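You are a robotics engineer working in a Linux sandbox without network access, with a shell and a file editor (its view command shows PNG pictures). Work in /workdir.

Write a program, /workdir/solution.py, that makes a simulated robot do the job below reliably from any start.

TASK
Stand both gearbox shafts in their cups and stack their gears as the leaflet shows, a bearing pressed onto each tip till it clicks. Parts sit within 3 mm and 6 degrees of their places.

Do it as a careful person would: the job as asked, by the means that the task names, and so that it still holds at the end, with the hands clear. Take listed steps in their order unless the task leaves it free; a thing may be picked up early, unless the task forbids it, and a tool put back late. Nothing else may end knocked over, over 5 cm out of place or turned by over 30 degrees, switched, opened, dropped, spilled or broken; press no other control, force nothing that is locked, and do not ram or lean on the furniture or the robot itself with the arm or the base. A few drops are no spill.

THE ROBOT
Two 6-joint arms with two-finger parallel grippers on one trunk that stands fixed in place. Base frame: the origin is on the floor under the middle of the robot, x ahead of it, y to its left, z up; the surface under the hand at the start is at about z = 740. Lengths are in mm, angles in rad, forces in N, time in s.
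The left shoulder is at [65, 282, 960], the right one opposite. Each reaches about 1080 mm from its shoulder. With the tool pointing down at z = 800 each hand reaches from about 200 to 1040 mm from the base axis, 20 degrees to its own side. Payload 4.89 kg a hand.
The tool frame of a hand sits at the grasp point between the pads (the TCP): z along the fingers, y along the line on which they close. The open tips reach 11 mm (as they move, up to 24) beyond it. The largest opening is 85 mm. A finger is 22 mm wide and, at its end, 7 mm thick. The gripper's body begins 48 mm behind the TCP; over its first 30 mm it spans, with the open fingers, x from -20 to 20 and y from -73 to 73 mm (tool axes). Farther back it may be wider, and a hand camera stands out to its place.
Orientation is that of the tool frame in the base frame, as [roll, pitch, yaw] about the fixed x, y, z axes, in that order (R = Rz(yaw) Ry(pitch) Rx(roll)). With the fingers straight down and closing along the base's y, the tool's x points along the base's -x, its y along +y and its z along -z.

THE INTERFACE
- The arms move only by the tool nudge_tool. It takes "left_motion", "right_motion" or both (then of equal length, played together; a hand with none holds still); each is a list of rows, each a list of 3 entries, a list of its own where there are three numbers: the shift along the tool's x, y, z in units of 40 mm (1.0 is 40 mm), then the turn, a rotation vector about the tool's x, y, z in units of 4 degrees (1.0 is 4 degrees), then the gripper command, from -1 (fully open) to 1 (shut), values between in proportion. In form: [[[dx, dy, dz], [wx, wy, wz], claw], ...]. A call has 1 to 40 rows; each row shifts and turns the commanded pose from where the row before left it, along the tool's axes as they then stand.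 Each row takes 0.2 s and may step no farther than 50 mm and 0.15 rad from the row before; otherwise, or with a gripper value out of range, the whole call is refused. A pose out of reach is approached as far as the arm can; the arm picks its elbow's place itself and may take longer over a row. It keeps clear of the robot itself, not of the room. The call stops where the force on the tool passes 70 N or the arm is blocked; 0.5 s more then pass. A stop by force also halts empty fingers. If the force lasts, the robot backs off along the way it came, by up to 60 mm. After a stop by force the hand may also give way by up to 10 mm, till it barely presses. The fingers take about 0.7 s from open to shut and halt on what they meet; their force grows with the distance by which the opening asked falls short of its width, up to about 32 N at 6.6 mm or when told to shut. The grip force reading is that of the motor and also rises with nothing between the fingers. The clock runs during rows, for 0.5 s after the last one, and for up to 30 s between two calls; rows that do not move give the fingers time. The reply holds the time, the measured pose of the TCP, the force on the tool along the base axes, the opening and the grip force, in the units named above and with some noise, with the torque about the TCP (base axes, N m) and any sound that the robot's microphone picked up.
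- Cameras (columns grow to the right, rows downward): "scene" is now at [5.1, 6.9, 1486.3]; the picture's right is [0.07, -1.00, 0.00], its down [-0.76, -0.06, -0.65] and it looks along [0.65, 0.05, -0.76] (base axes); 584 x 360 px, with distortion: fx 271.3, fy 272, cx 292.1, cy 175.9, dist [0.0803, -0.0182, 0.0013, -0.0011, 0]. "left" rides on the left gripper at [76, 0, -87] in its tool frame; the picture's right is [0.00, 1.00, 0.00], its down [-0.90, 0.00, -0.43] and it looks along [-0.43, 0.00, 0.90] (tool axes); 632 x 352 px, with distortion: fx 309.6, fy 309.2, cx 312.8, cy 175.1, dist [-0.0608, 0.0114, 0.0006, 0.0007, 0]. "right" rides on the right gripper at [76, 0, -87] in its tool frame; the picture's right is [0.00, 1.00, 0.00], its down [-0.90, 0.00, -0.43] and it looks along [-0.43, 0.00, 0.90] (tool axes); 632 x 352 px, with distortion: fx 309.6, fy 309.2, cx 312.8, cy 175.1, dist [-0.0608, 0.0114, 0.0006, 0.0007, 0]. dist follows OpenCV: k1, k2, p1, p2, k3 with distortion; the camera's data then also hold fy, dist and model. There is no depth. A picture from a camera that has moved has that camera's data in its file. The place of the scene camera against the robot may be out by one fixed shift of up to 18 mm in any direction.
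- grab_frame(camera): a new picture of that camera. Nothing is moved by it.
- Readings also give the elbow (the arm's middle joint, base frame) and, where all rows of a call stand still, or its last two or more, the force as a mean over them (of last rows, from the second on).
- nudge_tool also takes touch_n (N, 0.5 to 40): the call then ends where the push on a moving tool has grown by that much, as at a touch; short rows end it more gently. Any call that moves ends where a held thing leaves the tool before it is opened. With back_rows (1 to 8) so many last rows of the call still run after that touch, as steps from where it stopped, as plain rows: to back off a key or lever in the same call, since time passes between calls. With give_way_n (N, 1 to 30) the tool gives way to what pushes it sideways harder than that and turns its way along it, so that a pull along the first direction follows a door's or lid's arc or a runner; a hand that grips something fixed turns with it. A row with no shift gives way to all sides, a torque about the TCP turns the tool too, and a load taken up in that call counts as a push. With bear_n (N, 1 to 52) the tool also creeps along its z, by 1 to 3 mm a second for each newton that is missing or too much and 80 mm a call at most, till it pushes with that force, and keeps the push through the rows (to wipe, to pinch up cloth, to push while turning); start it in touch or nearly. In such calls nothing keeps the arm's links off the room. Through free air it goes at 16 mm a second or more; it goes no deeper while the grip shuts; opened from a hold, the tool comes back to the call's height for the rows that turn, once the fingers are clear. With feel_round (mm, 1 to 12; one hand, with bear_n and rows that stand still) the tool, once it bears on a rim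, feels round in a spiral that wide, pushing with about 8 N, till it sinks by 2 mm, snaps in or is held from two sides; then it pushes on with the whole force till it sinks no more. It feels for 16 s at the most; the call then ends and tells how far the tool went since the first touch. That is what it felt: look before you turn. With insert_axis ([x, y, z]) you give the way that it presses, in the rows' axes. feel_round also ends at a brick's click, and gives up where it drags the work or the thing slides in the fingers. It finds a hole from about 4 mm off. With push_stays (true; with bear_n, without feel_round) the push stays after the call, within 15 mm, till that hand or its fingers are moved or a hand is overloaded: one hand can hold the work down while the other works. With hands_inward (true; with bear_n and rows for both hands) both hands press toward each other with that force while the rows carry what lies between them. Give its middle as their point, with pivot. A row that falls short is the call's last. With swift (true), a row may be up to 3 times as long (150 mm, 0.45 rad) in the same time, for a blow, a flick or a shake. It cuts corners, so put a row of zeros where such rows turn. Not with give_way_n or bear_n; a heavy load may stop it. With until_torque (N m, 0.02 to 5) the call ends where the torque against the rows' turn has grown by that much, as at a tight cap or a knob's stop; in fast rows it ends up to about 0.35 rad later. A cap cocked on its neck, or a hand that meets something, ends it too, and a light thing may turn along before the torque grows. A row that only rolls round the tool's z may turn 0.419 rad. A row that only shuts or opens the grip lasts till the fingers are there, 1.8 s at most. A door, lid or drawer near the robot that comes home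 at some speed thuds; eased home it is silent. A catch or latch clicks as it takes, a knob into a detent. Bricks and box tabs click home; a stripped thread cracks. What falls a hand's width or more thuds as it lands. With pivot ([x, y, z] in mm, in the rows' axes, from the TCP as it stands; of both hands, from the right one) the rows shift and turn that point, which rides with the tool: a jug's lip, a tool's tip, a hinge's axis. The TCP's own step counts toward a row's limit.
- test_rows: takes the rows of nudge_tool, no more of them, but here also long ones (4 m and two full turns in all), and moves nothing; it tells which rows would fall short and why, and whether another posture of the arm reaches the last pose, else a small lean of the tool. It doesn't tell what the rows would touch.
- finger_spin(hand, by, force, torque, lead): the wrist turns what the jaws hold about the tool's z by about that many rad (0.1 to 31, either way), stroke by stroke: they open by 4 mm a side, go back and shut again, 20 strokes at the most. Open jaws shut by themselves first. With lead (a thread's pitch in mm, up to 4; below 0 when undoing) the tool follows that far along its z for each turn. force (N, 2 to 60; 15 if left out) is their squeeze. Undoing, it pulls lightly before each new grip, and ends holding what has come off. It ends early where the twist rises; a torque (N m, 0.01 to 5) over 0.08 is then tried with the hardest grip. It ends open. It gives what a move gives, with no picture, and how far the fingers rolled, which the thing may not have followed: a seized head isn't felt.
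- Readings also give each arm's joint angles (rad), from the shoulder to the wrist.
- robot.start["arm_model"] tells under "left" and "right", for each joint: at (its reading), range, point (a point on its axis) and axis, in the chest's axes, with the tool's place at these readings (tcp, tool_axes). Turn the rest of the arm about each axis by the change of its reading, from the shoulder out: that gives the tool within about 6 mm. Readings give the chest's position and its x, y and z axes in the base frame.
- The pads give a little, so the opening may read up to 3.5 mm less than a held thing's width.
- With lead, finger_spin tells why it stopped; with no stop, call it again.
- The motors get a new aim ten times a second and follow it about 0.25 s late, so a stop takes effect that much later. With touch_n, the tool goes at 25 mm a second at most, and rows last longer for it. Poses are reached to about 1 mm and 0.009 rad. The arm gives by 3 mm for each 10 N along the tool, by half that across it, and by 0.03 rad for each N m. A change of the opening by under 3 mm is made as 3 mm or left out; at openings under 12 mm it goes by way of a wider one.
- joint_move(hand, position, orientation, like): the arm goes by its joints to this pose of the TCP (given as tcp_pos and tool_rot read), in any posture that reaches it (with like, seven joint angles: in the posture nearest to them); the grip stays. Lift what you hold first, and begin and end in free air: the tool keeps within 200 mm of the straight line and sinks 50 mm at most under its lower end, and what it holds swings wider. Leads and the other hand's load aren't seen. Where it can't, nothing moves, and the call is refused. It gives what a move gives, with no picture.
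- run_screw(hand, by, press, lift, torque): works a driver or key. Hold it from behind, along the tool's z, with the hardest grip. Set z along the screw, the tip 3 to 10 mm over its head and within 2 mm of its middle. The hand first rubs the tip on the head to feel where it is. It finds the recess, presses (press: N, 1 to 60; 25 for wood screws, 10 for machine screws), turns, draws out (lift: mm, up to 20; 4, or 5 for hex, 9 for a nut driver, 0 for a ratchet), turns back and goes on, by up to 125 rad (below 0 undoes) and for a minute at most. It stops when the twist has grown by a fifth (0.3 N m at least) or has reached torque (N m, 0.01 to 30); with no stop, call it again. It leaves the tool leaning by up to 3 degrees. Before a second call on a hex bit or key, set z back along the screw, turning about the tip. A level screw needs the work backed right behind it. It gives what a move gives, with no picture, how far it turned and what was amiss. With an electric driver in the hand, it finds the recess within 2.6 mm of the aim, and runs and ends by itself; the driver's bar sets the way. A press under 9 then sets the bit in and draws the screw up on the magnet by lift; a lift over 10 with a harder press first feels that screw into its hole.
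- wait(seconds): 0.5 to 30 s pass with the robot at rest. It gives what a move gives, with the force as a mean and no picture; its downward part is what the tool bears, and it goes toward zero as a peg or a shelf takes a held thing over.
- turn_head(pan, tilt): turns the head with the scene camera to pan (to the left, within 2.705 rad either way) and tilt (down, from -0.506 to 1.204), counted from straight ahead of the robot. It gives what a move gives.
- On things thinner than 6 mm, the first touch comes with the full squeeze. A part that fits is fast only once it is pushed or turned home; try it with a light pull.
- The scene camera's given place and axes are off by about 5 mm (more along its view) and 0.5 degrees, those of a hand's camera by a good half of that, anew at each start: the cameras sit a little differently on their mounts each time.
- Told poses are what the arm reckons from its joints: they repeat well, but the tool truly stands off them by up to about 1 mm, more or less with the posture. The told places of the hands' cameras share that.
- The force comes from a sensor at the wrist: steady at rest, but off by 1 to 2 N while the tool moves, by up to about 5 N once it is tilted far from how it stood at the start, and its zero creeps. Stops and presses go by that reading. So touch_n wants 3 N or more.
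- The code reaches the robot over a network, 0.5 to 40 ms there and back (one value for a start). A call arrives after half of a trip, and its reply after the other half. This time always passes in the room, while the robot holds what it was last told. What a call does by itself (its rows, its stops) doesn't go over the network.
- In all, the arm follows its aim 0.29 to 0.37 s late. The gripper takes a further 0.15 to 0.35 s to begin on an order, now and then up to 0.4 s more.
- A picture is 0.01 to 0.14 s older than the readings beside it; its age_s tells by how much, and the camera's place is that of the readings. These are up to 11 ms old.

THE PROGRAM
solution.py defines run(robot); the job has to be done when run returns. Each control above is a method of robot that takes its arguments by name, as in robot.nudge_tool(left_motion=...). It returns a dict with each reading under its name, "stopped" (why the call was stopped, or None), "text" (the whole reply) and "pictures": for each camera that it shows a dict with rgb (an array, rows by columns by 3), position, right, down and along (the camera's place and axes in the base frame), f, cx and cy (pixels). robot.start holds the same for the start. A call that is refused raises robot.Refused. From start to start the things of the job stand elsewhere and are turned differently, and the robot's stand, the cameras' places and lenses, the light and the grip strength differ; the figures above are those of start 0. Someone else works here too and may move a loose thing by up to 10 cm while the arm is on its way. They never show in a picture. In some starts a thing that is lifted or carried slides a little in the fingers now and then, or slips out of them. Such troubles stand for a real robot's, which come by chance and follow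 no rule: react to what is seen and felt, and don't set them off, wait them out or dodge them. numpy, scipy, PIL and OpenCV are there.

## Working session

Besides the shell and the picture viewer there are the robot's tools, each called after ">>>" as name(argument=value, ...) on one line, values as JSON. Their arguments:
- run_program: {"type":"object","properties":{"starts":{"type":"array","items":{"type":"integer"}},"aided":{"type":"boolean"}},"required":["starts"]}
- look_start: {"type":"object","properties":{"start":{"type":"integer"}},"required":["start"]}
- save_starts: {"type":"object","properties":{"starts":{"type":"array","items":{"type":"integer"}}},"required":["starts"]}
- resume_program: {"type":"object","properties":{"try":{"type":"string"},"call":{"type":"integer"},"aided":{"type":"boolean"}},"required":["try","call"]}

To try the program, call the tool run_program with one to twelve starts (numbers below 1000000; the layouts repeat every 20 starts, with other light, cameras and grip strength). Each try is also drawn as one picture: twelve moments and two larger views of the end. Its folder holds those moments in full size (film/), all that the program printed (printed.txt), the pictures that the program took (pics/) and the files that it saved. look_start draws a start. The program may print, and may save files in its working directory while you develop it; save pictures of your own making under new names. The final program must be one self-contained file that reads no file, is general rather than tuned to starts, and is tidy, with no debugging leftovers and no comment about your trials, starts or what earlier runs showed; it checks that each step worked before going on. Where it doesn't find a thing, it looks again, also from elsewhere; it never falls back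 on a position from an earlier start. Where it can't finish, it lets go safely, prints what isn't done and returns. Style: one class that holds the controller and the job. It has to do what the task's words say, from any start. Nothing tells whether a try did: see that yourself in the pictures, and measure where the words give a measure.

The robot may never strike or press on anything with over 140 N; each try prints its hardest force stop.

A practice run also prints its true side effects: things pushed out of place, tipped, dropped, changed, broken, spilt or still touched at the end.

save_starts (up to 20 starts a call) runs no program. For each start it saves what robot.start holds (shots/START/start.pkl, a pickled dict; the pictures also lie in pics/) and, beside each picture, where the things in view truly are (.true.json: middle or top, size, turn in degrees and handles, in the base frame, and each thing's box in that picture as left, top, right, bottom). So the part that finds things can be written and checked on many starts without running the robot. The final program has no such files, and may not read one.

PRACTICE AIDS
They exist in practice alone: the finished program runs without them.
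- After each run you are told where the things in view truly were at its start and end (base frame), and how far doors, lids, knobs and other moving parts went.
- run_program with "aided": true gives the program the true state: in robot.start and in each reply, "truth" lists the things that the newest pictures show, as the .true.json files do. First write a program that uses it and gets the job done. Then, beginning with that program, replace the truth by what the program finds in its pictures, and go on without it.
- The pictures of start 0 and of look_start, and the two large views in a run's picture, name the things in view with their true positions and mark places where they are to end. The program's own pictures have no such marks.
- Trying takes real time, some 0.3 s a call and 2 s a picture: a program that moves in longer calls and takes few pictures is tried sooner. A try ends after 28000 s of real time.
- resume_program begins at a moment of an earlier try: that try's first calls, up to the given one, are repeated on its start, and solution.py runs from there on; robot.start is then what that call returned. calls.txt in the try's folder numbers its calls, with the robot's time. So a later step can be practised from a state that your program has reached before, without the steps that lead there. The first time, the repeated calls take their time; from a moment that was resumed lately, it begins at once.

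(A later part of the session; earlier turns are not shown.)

```bash
cd /workdir && ls && wc -l p1.py p2.py dbg.py && cat mk.sh && cat p1.py
```

```text
base.py
base2.py
cal1.py
dbg.py
ds.py
ds2.py
dump.py
e1.py
e10.py
e11.py
e2.py
e3.py
e4.py
e5.py
e6.py
e7.py
e8.py
e9.py
ed.py
final.py
mk.sh
mounts.pkl
p1.py
p2.py
pics
runs
shots
solution.py
start0
t.py
t2.py
tcal.py
u.py
v
vis.py
  603 p1.py
  571 p2.py
   69 dbg.py
 1243 total
cat p1.py p2.py > final.py; if [ "$1" = final ]; then cp final.py solution.py; else cat final.py dbg.py > solution.py; fi
"""Stand the two gearbox shafts in their cups, stack their parts and press the bearings on.

Things are found by fitting the edges of their known shapes to the hand cameras' pictures, and
every step is checked by the grip's width, by touch or by sound. Lengths are in mm, angles in
degrees and forces in N. A pose is a 4 x 4 matrix.
"""
import itertools
from collections import namedtuple
from functools import lru_cache
from types import SimpleNamespace

import cv2
import numpy as np
from numpy.linalg import inv, norm
from scipy.optimize import least_squares
from scipy.spatial.transform import Rotation

# ---------------------------------------------------------------------------------- the kit

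# A part's z runs up its axis from its lower face. Its steps are the cylinders that it is made
# of: (radius, from z, to z, teeth). Panels are level rectangles: (x from, x to, half width, z).
Kind = namedtuple('Kind', 'name colour width height bore steps keyed panels pieces',
                  defaults=(None, 0, 0, 0, (), False, (), ()))


def ring(name, colour, width, height, bore=18, marks=()):
    return Kind(name, colour, width, height, bore, ((width / 2, 0, height, 0),) + marks)


def gear(name, colour, width, bore=18, keyed=True, neck=()):
    steps = ((width / 2, 0, 12, round(width / 1.7) - 2),) + neck
    return Kind(name, colour, width, steps[-1][2], bore, steps, keyed)


def shaft(name, journal, shoulder, thickness):
    return Kind(name, 'grey', 16, 118, 0, ((journal / 2, 0, 30, 0), (shoulder / 2, 30, 30 + thickness, 0),
                                           (8, 30 + thickness, 103, 0), (6, 103, 118, 0)))


NECK = ((13, 12, 17, 0), (16, 17, 20, 0))
PINION_SHAFT = shaft('pinion shaft', 16, 24, 14)
FLANGED_SHAFT = shaft('flanged shaft', 20, 30, 3)
WASHER = ring('thrust washer', 'bronze', 28, 2)
COLLAR = ring('collar', 'grey', 24, 8)
BUSH = ring('bush', 'bronze', 22.4, 12)
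BEARING = ring('bearing', 'red', 31.8, 10, 12.8, marks=((8.7, 9.8, 10.2, 0), (13.8, 9.8, 10.2, 0)))
DRILLED = gear('drilled gear', 'grey', 44, keyed=False)
LARGE_DRILLED = gear('large drilled gear', 'grey', 61, bore=23, keyed=False)
BLUE_NECKED = gear('blue necked gear', 'blue', 38.5, neck=NECK)
STEEL_NECKED = gear('steel necked gear', 'grey', 42, neck=NECK)
SMALL = gear('small gear', 'grey', 32)
PLAIN = gear('plain gear', 'blue', 47)
LARGE_PLAIN = gear('large plain gear', 'grey', 52)
SHAFTS = (PINION_SHAFT, FLANGED_SHAFT)

# The stand's origin lies between the mouths of its cups; the board's origin is at that height too.
BLUE, YELLOW = 0, 1
CUPS = ((0, 55, 0), (0, -55, 0))
CUP_WALL = ((19, -31, -1, 0),)
STAND = Kind('stand', panels=((-55, 55, 100, -32.8), (-51.6, -40.2, 35.3, -31.8)),
             pieces=((Kind('blue cup', bore=17.2, steps=CUP_WALL), CUPS[BLUE]),
                     (Kind('yellow cup', bore=20.2, steps=CUP_WALL), CUPS[YELLOW])))
BOARD = Kind('board', panels=((-124.5, 179, 371, -44), (-124.5, 179, 378.5, -23)))
TABLE, BOARD_TOP, PLATE, POST, RIM = -53, -44, -32, -30, -23
CUP_FLOOR, SHOULDER, TIP = -30, 73, 88

LEAFLET = ([(PINION_SHAFT, BLUE), (FLANGED_SHAFT, YELLOW)]
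           + [(kind, BLUE) for kind in (WASHER, DRILLED, WASHER, BLUE_NECKED, COLLAR, SMALL, WASHER)]
           + [(kind, YELLOW) for kind in (BUSH, LARGE_DRILLED, WASHER, STEEL_NECKED, COLLAR, PLAIN,
                                          LARGE_PLAIN, WASHER)]
           + [(BEARING, BLUE), (BEARING, YELLOW)])
RINGS = tuple(dict.fromkeys(kind for kind, _ in LEAFLET if kind not in SHAFTS))

# ---------------------------------------------------------------------------------- geometry

LEVEL = np.eye(3)
UP = LEVEL[2]
DOWN = np.diag([-1.0, 1.0, -1.0])
SIDES = {'left': 1, 'right': -1}
WIDE_OPEN = 85


def turn(x=0, y=0, z=0):
    return cv2.Rodrigues(np.radians([float(x), float(y), float(z)]))[0]


def pose(place=(0, 0, 0), axes=LEVEL):
    matrix = np.eye(4)
    matrix[:3, :3], matrix[:3, 3] = axes, place
    return matrix


def apply(matrix, points):
    return np.asarray(points) @ matrix[:3, :3].T + matrix[:3, 3]


def unit(vectors):
    return vectors / (norm(vectors, axis=-1, keepdims=True) + 1e-12)


def lean(axis):
    """The rotation vector that tips the vertical onto an axis."""
    return unit(np.cross(UP, axis)) * np.degrees(np.arccos(np.clip(axis[2], -1, 1)))


def heading(axes):
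    """The turn about the vertical that remains once the lean is taken out."""
    upright = turn(*-lean(axes[:, 2])) @ axes
    return np.degrees(np.arctan2(upright[1, 0], upright[0, 0]))


def lattice(spans, step):
    ranges = [np.linspace(-span, span, 2 * int(np.ceil(span / step)) + 1) for span in spans]
    return np.stack(np.meshgrid(*ranges, indexing='ij'), -1).reshape(-1, len(spans))


def circle(radii, angles, z=0):
    return np.c_[radii * np.cos(angles), radii * np.sin(angles), z + 0 * angles]


def middle(thing):
    return apply(thing.pose, [0, 0, thing.kind.height / 2])


def reach(width):
    """How far the fingertips stand out beyond the TCP at an opening."""
    return np.sqrt(57.15 ** 2 - (width / 2 - 5.5) ** 2) - 32.85


def finger_boxes(width):
    """Pads, their backings, knuckles and links, each as two opposite corners in the tool frame."""
    tip, pad = reach(width), width / 2
    one = np.array([((-11, pad, tip - 38), (11, pad + 7.5, tip)),
                    ((-7, pad + 5, tip - 45), (7, pad + 13.5, tip - 4)),
                    ((-14, pad + 1, tip - 70), (14, pad + 20, tip - 37)),
                    ((-16, pad + 1, -78), (16, min(pad + 48, 73), tip - 47))])
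    return np.vstack([one, one * [1, -1, 1]])


def tooth_radius(radius, teeth, angles):
    if not teeth:
        return radius
    return radius - np.interp(abs((angles * teeth / (2 * np.pi) + 0.5) % 1 - 0.5), (0.1, 0.38), (0, 3.7))


@lru_cache(None)
def rims(kind):
    """Points along the sharp edges of a shape, with their tangents."""
    circles = {(radius - bevel, round(z, 1), teeth) for radius, low, high, teeth in kind.steps
               for bevel in [0 if teeth else 0.2] for z in (low + bevel, high - bevel)}
    if kind.bore:
        circles |= {(kind.bore / 2, z, 0) for z in (kind.steps[0][1], kind.steps[-1][2])}
    points, tangents = [], []
    for radius, z, teeth in sorted(circles):
        angles = np.linspace(0, 2 * np.pi, 6 * teeth or int(5 * radius), endpoint=False)
        here, ahead = (circle(tooth_radius(radius, teeth, a), a, z) for a in (angles, angles + 1e-4))
        points.append(here)
        tangents.append(ahead - here)
    for near, far, half, z in kind.panels:
        corners = np.array([(near, -half, z), (far, -half, z), (far, half, z), (near, half, z)])
        for start, end in zip(corners, np.roll(corners, 1, 0)):
            points.append(np.linspace(start, end, int(norm(end - start) / 2) + 3)[1:-1])
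            tangents.append(np.tile(end - start, (len(points[-1]), 1)))
    return np.vstack(points), unit(np.vstack(tangents))


def outline(kind, eye):
    """The edge points and tangents of a shape that can be seen from a place in its own frame."""
    points, tangents = rims(kind)
    aside = np.hypot(*eye[:2])
    for radius, low, high, teeth in kind.steps:
        if kind.bore and not teeth and aside > radius + 0.3 * abs(eye[2] - low):
            heights = np.arange(low + 1, high - 0.5, 1.3 * norm(eye - low * UP) / aside)
            for angle in np.arctan2(eye[1], eye[0]) + np.array([1, -1]) * np.arccos(radius / aside):
                points = np.vstack([points, circle(radius, angle + 0 * heights, heights)])
                tangents = np.vstack([tangents, np.tile(UP, (len(heights), 1))])
    x, y, z = (points[:, None] + unit(eye - points)[:, None] * np.geomspace(0.7, 40, 24)[:, None]).T
    radii, angles = np.hypot(x, y), np.arctan2(y, x)
    shown = np.ones(len(points), bool)
    for radius, low, high, teeth in kind.steps:
        within = (radii < tooth_radius(radius, teeth, angles) - 0.1) & (radii > kind.bore / 2 - 0.25)
        shown &= ~(within & (z > low + 0.2) & (z < high - 0.2)).any(0)
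    points, tangents = points[shown], tangents[shown]
    for piece, offset in kind.pieces:
        more, along = outline(piece, eye - offset)
        points, tangents = np.vstack([points, more + offset]), np.vstack([tangents, along])
    return points, tangents


# ---------------------------------------------------------------------------------- pictures

def greenness(rgb):
    """Bare steel mirrors the light but keeps its tint, so its outline is clearest in this."""
    red, green, _ = cv2.split(np.log(cv2.GaussianBlur(rgb.astype(np.float32), (0, 0), 1.2) + 10))
    return green - red


def edge_field(rgb, free):
    """For each pixel: the edge's direction as a doubled angle, its strength, and whether it counts."""
    smooth = cv2.GaussianBlur(np.log(rgb.astype(np.float32) + 40), (0, 0), 1.2)
    dx, dy = cv2.Scharr(smooth, -1, 1, 0) / 32, cv2.Scharr(smooth, -1, 0, 1) / 32
    xx, yy, xy = (np.einsum('ijk,ijk->ij', a, b) for a, b in ((dx, dx), (dy, dy), (dx, dy)))
    energy = xx + yy
    grain = np.median(energy[::4, ::4][free[::4, ::4] >= free[::4, ::4].max()])
    scale = free / (energy + 6 * grain + 4e-5)
    return np.dstack([(xx - yy) * scale, 2 * xy * scale, np.sqrt(energy), free]).astype(np.float32)


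def make_view(picture, camera, hidden=()):
    """A picture without distortion, at twice its size, less the hulls of the hidden point sets."""
    lens = np.array([[picture['f'], 0, picture['cx']],
                     [0, picture.get('fy', picture['f']), picture['cy']], [0, 0, 1]])
    rows, columns = 2 * np.array(picture['rgb'].shape[:2])
    view = SimpleNamespace(camera=camera, lens=np.diag([2, 2, 1]) @ lens)
    maps = cv2.initUndistortRectifyMap(lens, np.array(picture.get('dist', np.zeros(5)), float), None,
                                       view.lens, (int(columns), int(rows)), cv2.CV_32FC1)
    view.rgb = cv2.remap(np.ascontiguousarray(picture['rgb']), *maps, cv2.INTER_CUBIC,
                         borderMode=cv2.BORDER_REPLICATE)
    view.field = edge_field(view.rgb, uncovered(view, hidden))
    view.tint = greenness(view.rgb)
    return view


def uncovered(view, point_sets, margin=1):
    free = np.ones(view.rgb.shape[:2], np.float32)
    for points in point_sets:
        ahead = points[apply(inv(view.camera), points)[:, 2] > 10]
        if len(ahead):
            hull = cv2.convexHull(project(view, ahead).astype(np.int32))
            cv2.fillConvexPoly(free, hull, 0)
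            cv2.polylines(free, [hull], True, 0, margin)
    return free


def hulls(things):
    """A convex set of points for each step of each thing."""
    angles = np.linspace(0, 2 * np.pi, 16)
    return [apply(thing.pose, np.vstack([circle(radius, angles, low), circle(radius, angles, high)]))
            for thing in things for radius, low, high, _ in thing.kind.steps]


def without(view, things):
    """The view with known things blanked out."""
    free = uncovered(view, hulls(things), 10)
    return SimpleNamespace(**{**vars(view), 'field': view.field * free[..., None]})


def project(view, points):
    scaled = (points - view.camera[:3, 3]) @ (view.camera[:3, :3] @ view.lens.T)
    return scaled[..., :2] / np.maximum(scaled[..., 2:], 1)


def sample(image, pixels):
    return cv2.remap(image, np.ascontiguousarray(pixels, np.float32), None, cv2.INTER_LINEAR)


def shows(view, place, radius=12):
    around = place + circle(radius, np.arange(6.0))
    return sample(view.field, project(view, around)[None])[..., 3].min() > 0.5


def nearest_views(views, place):
    return sorted((view for view in views if shows(view, place)),
                  key=lambda view: norm(view.camera[:3, 3] - place))[:3]


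def sight_line(view, place):
    """The way from a place to the camera, scaled to rise by 1."""
    line = view.camera[:3, 3] - place
    return line / line[2]


def level_grid(centre, spans, step):
    """Points of a level plane as an image whose rows run along x and whose columns run along y."""
    x, y = (np.arange(-span, span, step) for span in spans)
    return centre + np.stack(np.broadcast_arrays(x[:, None], y, 0), -1)


def peaks(response, size, least):
    found = np.argwhere((response == cv2.dilate(response, np.ones((size, size)))) & (response > least))
    return sorted(map(tuple, found), key=lambda index: -response[index])


def colour_name(rgb):
    red, green, blue = np.log(np.asarray(rgb, float) + 10)
    if red - green > 0.2 and red - green > 1.5 * (green - blue):
        return 'red'
    if red - blue > 0.32:
        return 'bronze'
    return 'blue' if blue - red > 0.28 else 'grey'


def colour_along(view, points):
    return colour_name(np.median(sample(view.rgb, project(view, points)[None])[0], 0))


def ring_colours(view, place):
    """The colours that a ring may have whose bore shows near a place."""
    angles = np.linspace(0, 6.1, 36)
    return {colour_along(view, place + circle(radius, angles)) for radius in (8, 10, 12)}


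def face_colours(views, thing):
    radius = 11 if thing.kind is BEARING else thing.kind.bore / 2 + 1.2
    points = apply(thing.pose, circle(radius, np.linspace(0, 6.1, 36), thing.kind.height))
    return {colour_along(view, points) for view in views}


def cup_pairs(view, height):
    """Poses that the stand may have, judged by a blue and a yellow patch the right way apart."""
    grid = level_grid(np.array([650, 0, height - 10]), (450, 600), 3)
    red, green, blue = np.log(sample(view.rgb, project(view, grid)).astype(np.float32) + 20).transpose(2, 0, 1)
    blues, yellows = ([(patch[index], grid[index]) for index in peaks(patch, 9, 0.05)[:15]]
                      for tint in (np.maximum(blue - red, 0), np.maximum(np.minimum(red, green) - blue, 0))
                      for patch in [cv2.GaussianBlur(tint, (0, 0), 4) - cv2.GaussianBlur(tint, (0, 0), 10)])
    pairs = [(a * b, left, right) for (a, left), (b, right) in itertools.product(blues, yellows)
             if abs(norm(left - right) - 110) < 15]
    return [pose((left + right) / 2 + 10 * UP, np.c_[np.cross(unit(left - right), UP), unit(left - right), UP])
            for _, left, right in sorted(pairs, key=lambda pair: -pair[0])[:3]]


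def plan_view(view, height, step):
    """The view laid onto a level plane under the camera: its points, their colours, which count."""
    grid = level_grid(np.r_[view.camera[:2, 3] + 110 * view.camera[:2, 2], height], (190, 230), step)
    pixels = project(view, grid)
    return grid, sample(view.rgb, pixels), cv2.erode(sample(view.field, pixels)[..., 3], np.ones((3, 3)))


def bore_spots(view, height):
    """Places where the view shows a circle of about a bore's size, as (strength, place, view)."""
    grid, rgb, free = plan_view(view, height, 0.7)
    field = edge_field(rgb, free)
    offsets = 0.7 * (np.arange(-21, 22) + 1j * np.arange(-21, 22)[:, None])
    response = 0
    for radius in (9, 11.5):
        band = np.exp(-(abs(offsets) - radius) ** 2)
        kernel = band * np.exp(2j * np.angle(offsets)) / band.sum()
        response = np.maximum(response, cv2.filter2D(field[..., 0], -1, kernel.real)
                              + cv2.filter2D(field[..., 1], -1, kernel.imag))
    return [(response[index], grid[index], view) for index in peaks(response, 21, 0.45)]


def shaft_cover(kind, along, aside, slant=0):
    """How far a shaft, seen at a slant along its axis, covers places in the plane through that axis."""
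    cover = 0
    for radius, low, high, _ in kind.steps:
        bulge = slant * np.sqrt(np.maximum(radius ** 2 - aside ** 2, 0))
        depth = np.minimum(0.9 * radius - abs(aside), (high - low) / 2 + bulge - abs(along - (low + high) / 2))
        cover = np.maximum(cover, 0.5 + 0.5 * np.tanh(depth))
    return cover


def shaft_spots(view, height, kind):
    """Poses at which the view's tint resembles a lying shaft, as (likeness, pose)."""
    grid, rgb, _ = plan_view(view, height, 1.0)
    centre, tint = grid.mean((0, 1)), greenness(rgb)
    along, aside, _ = level_grid(np.array([kind.height / 2, 0, 0]), (70, 20), 2).transpose(2, 0, 1)
    template = shaft_cover(kind, along, aside).astype(np.float32)
    spots = []
    for direction in range(0, 360, 6):
        places = centre + level_grid(np.zeros(3), (240, 240), 2) @ turn(z=direction).T
        turned = sample(tint, (places - grid[0, 0])[..., 1::-1])
        contrast = abs(cv2.matchTemplate(turned, template, cv2.TM_CCOEFF)) / (template.var() * template.size)
        likeness = abs(cv2.matchTemplate(turned, template, cv2.TM_CCOEFF_NORMED)) * (contrast > 0.04)
        for row, column in peaks(likeness, 15, 0.72):
            where = pose(places[row + 35, column + 10], turn(z=direction) @ turn(y=92))
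            spots.append((likeness[row, column], where @ pose(-kind.height / 2 * UP)))
    return spots


# ---------------------------------------------------------------------------------- fitting

def seen_edges(view, kind, where):
    """A shape's visible edge points, their pixels, and their normals, plain and as doubled angles."""
    points, tangents = outline(kind, apply(inv(where), view.camera[:3, 3]))
    pixels = project(view, apply(where, points))
    du, dv = unit(project(view, apply(where, points + 0.1 * tangents)) - pixels).T
    return points, pixels, np.c_[-dv, du], np.c_[dv * dv - du * du, -2 * du * dv]


def search(views, kind, guesses, shifts):
    """The guessed poses, best match first, each at the shift and tooth position that suit it."""
    teeth = kind.steps[0][3] if kind.steps else 0
    matches = []
    for guess, spin in itertools.product(guesses, np.arange(4) * 90 / teeth if teeth else [0]):
        where = guess @ pose(axes=turn(z=spin))
        agreement = counted = total = 0
        for view in views:
            points, _, _, doubled = seen_edges(view, kind, where)
            found = sample(view.field, project(view, apply(where, points) + shifts[:, None]))
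            agreement += np.einsum('mnk,nk->m', found[..., :2] * found[..., 2:3] ** 0.25, doubled)
            counted += found[..., 3].sum(1)
            total += len(points)
        scores = agreement / np.maximum(counted, 0.5 * total)
        matches.append((scores.max(), pose(shifts[scores.argmax()]) @ where))
    return [where for _, where in sorted(matches, key=lambda match: -match[0])]


def trace(view, kind, where, span):
    """For each edge point: its normal, where along that the picture has an edge, and how surely."""
    points, pixels, normals, doubled = seen_edges(view, kind, where)
    steps = np.linspace(-span, span, 41)
    found = sample(view.field, pixels[:, None] + steps[:, None] * normals[:, None])
    strength = cv2.blur(found[..., 2], (3, 1))
    crest = np.pad((strength[:, 1:-1] > strength[:, :-2]) & (strength[:, 1:-1] >= strength[:, 2:]),
                   ((0, 0), (1, 1)))
    sureness = crest * np.maximum(np.einsum('nmk,nk->nm', found[..., :2], doubled), 0) ** 2
    pick = (sureness * np.sqrt(strength) * np.exp(-(steps / span) ** 2)).argmax(1)
    return SimpleNamespace(view=view, points=points, normals=normals, counted=found[:, 20, 3].sum(),
                           target=(pixels * normals).sum(1) + steps[pick],
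                           sureness=sureness[np.arange(len(pick)), pick])


def refine(views, kind, guess, play, axes=LEVEL):
    """Pull a pose onto the pictures' edges. The play limits its shifts and turns along the axes."""
    free = np.flatnonzero(play)
    stiffness = np.array(play, float)[free] ** -2
    change = np.zeros(6)

    def moved(by):
        return pose(guess[:3, 3] + axes @ by[:3], turn(*axes @ by[3:]) @ guess[:3, :3])

    def misses(by):
        return np.concatenate([(project(t.view, apply(moved(by), t.points)) * t.normals).sum(1) - t.target
                               for t in traces])

    for span in (5, 4, 3, 2.5):
        traces = [trace(view, kind, moved(change), span) for view in views]
        sureness = np.concatenate([t.sureness for t in traces])
        before = after = misses(change)
        slopes = np.stack([(misses(change + 0.01 * np.eye(6)[i]) - before) / 0.01 for i in free], 1)
        for scale in (span / 2, span / 3, span / 4):
            weighted = slopes.T * sureness / (10 + 10 * (after / scale) ** 2)
            step = -np.linalg.solve(weighted @ slopes + np.diag(stiffness),
                                    weighted @ before + stiffness * change[free])
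            after = before + slopes @ step
        change[free] += step
    counted = max(sum(t.counted for t in traces), 0.4 * len(after))
    return SimpleNamespace(kind=kind, pose=moved(change), score=sureness @ np.exp(-(after / 1.5) ** 2) / counted)


def best_of(things):
    return max(things, key=lambda thing: thing.score, default=None)


def fit(views, kind, guesses, shifts, play, axes=LEVEL):
    """Search, then refine the best few matches and keep the one that ends up best."""
    matches = search(views, kind, guesses, shifts)[:min(len(guesses), 4)]
    thing = best_of(refine(views, kind, where, play, axes) for where in matches)
    return refine(views, kind, thing.pose, play, axes) if len(guesses) > 1 else thing


def fit_level(views, kind, guess, span=3, step=1):
    """Fit a thing that stands level near the guessed pose."""
    return fit(views, kind, [guess], lattice((span, span, 0), step), (5, 5, 2, 0, 0, 5))


def fit_leaning(views, kind, top):
    """Fit a ring at any lean; the middle of its upper face is near the first view's line through top."""
    tilts = (10, 20, 32) if kind.width > 32 else (15, 30, 45, 60)
    leans = [turn(*axis) for number, tilt in enumerate(tilts)
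             for axis in circle(tilt, np.arange(0, 6.2, np.pi / (2 + 2 * number)))]
    guesses = [pose(top, axes) @ pose(-kind.height * UP) for axes in [LEVEL] + leans]
    shifts = lattice((3, 3, 9), 1.5) @ np.array([LEVEL[0], LEVEL[1], 2 * sight_line(views[0], top)])
    return fit(views, kind, guesses, shifts, (5, 5, 5, 20, 20, 5))


def fit_ring(views, kind, top):
    """Fit a ring whose upper face is near top: level, unless a lean suits it clearly better."""
    level = fit_level(views, kind, pose(top - kind.height * UP))
    leaning = fit_leaning(views, kind, top)
    tilted = norm(lean(leaning.pose[:3, 2])) > 7
    if leaning.score < 1.15 * level.score:
        return level
    return leaning if tilted else fit_level(views, kind, pose(middle(leaning) - kind.height / 2 * UP))


def tint_misses(views, kind, where):
    """Residuals whose squares sum to one less the correlation of a shaft's outline with the tint."""
    along, aside = (lattice((70, 19), 1.5) + [kind.height / 2, 0]).T
    spine = where[:3, 3] + along[:, None] * where[:3, 2]
    misses = []
    for view in views:
        sight = view.camera[:3, 3] - spine
        sideways = np.cross(sight[0], where[:3, 2])
        pixels = project(view, spine + aside[:, None] * unit(sideways))[None]
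        free = sample(view.field, pixels)[0, :, 3] + 1e-6
        cover = shaft_cover(kind, along, aside, abs(sight @ where[:3, 2]) / norm(sideways))
        model, found = (unit(free * (values - np.average(values, weights=free)))
                        for values in (cover, sample(view.tint, pixels)[0]))
        misses.append(model - np.sign(model @ found) * found)
    return np.concatenate(misses) / np.sqrt(2 * len(views))


def fit_shaft(views, kind, where):
    """Fit a lying shaft at its guessed height: across by its tint, lengthwise by its shoulders."""
    def moved(by):
        centre = apply(where, kind.height / 2 * UP)
        return pose(centre + [*by[:2], 0], turn(z=by[2])) @ pose(-centre) @ where

    for _ in range(15):
        misses = tint_misses(views, kind, where)
        slopes = np.stack([2 * (tint_misses(views, kind, moved(by)) - misses) for by in LEVEL / 2], 1)
        where = moved(-np.linalg.solve(slopes.T @ slopes + 1e-4 * LEVEL, slopes.T @ misses))
    thing = fit(views, kind, [where], lattice((4,), 1) * where[:3, 2], (0, 0, 3, 0, 0, 0), where[:3, :3])
    thing.score += 0.4 - misses @ misses
    return thing


def fit_stand(view, guess):
    """Fit the stand in one view from a rough guess, allowing for a camera that is a little off."""
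    guesses = [guess @ pose(axes=turn(z=skew)) for skew in range(-6, 7, 2)]
    shifts = lattice((9, 9, 4.5), 1.5) @ np.array([LEVEL[0], LEVEL[1], 3 * sight_line(view, guess[:3, 3])])
    return fit([view], STAND, guesses, shifts, (9, 9, 9, 1, 1, 3))


# ---------------------------------------------------------------------------------- grasping

def block(where, half_x, half_y, radius):
    """An upright obstacle with rounded corners whose top is at a pose."""
    return np.r_[where[:3, 3], where[:2, 0], half_x, half_y, radius]


def blocks_of(thing):
    """Upright obstacles that cover a thing."""
    upright = abs(thing.pose[2, 2])
    blocks = []
    for radius, low, high, _ in thing.kind.steps:
        for z in [high] if upright > 0.99 else np.linspace(low, high, int((high - low) / 8) + 2):
            top = apply(thing.pose, z * UP) + radius * np.sqrt(max(1 - upright ** 2, 0)) * UP
            blocks.append(block(pose(top), 0, 0, radius))
    return blocks


def gaps(points, blocks):
    """How far each point is beside each obstacle, and how far above it."""
    x, y, top, cos, sin, half_x, half_y, radius = blocks.T
    dx, dy = points[:, :1] - x, points[:, 1:2] - y
    along, aside = abs(dx * cos + dy * sin) - half_x, abs(dy * cos - dx * sin) - half_y
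    beside = np.hypot(np.maximum(along, 0), np.maximum(aside, 0)) + np.minimum(np.maximum(along, aside), 0)
    return beside - radius, points[:, 2:] - top


@lru_cache(None)
def hand_points(*widths):
    """Points that fill the hand, with its camera, at the given openings."""
    body = np.array([((-20, -45, -78), (20, 45, -48)), ((-42, -45, -190), (42, 45, -76)),
                     ((40, -28, -130), (108, 28, -72))])
    points = []
    for box in np.vstack([body] + [finger_boxes(width) for width in widths]):
        counts = np.ceil(abs(box[1] - box[0]) / ((4, 4, 10) if box[1, 2] > 0 else (11, 11, 30))) + 1
        points += itertools.product(*map(np.linspace, box[0], box[1], counts.astype(int)))
    return np.array(points)


def grasp_choices(thing):
    """Ways to take a thing, as (cost, tool axes, grip point, that point in the tool, opening)."""
    kind, axis = thing.kind, thing.pose[:3, 2]
    if kind in SHAFTS:
        yaw = np.degrees(np.arctan2(axis[1], axis[0]))
        for slide, rise, spare in itertools.product((0, -6, 6, 12), np.arange(0, 5, 0.7), (20, 9)):
            yield (abs(slide) / 3 + rise + (spare < 20), turn(z=yaw) @ turn(y=47) @ DOWN,
                   apply(thing.pose, (64 + slide) * UP), np.array([-3 - rise, 0, 16.5 + rise]), kind.width + spare)
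        return
    point = apply(thing.pose, kind.steps[0][2] / 2 * UP)
    for yaw, pitch in itertools.product(range(-120, 121, 15), (0, -15, 15, -30, 30)):
        axes = turn(*lean(axis)) @ turn(z=yaw) @ turn(y=pitch) @ DOWN
        awkward = abs(yaw) / 90 + abs(pitch) / 3 + max(norm(lean(-axes[:, 2])) - 33, 0) + 10 * abs(axes[2, 1])
        for slide, depth, spare in itertools.product((0, -2, 2, -4.5, 4.5), (4.2, 3.2, 2.2, 1.2, 0.2), (9, 6)):
            yield (awkward + abs(slide) + 1.5 * (4.2 - depth) + 4 * (spare < 9), axes, point,
                   np.array([slide, 0, reach(kind.width) - depth]), kind.width + spare)


def plan_grasp(thing, blocks, failed):
    """The grasp that best keeps clear of the obstacles, avoiding the tool poses that have failed."""
    blocks = blocks[gaps(middle(thing)[None], blocks)[0][0] < 200]
    best = SimpleNamespace(cost=np.inf)
    for cost, axes, point, inside, opening in sorted(grasp_choices(thing), key=lambda choice: choice[0]):
        if cost >= best.cost:
            break
        tool = pose(point - axes @ inside, axes)
        beside, above = gaps(apply(tool, hand_points(opening, thing.kind.width)), blocks)
        room = np.maximum(beside, 2 * above).min()
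        cost += 5 * max(3.4 - room, 0) + 20 * max(-room, 0)
        cost += sum(6 for old in failed if norm(old[:3, 3] - tool[:3, 3]) < 12 and abs(old[:3, 1] @ axes[:, 1]) > 0.9)
        if cost < best.cost:
            best = SimpleNamespace(cost=cost, tool=tool, opening=opening, room=room)
    return best


def centred(thing, tool):
    """A thing's pose in the tool frame once the closing fingers have squared it between them."""
    centre = apply(inv(tool), middle(thing)) * (1, 0, 1)
    axis = unit(thing.pose[:3, 2] @ tool[:3, :3] * (1, 0, 1))
    return pose(centre - thing.kind.height / 2 * axis, np.c_[np.cross(LEVEL[1], axis), LEVEL[1], axis])


def held_over(load, place, yaw):
    """The tool pose that holds a load upright with the middle of its lower face at a place."""
    axes = turn(z=yaw) @ turn(*-lean(DOWN @ load.pose[:3, 2])) @ DOWN
    return pose(place - axes @ load.pose[:3, 3], axes)
```

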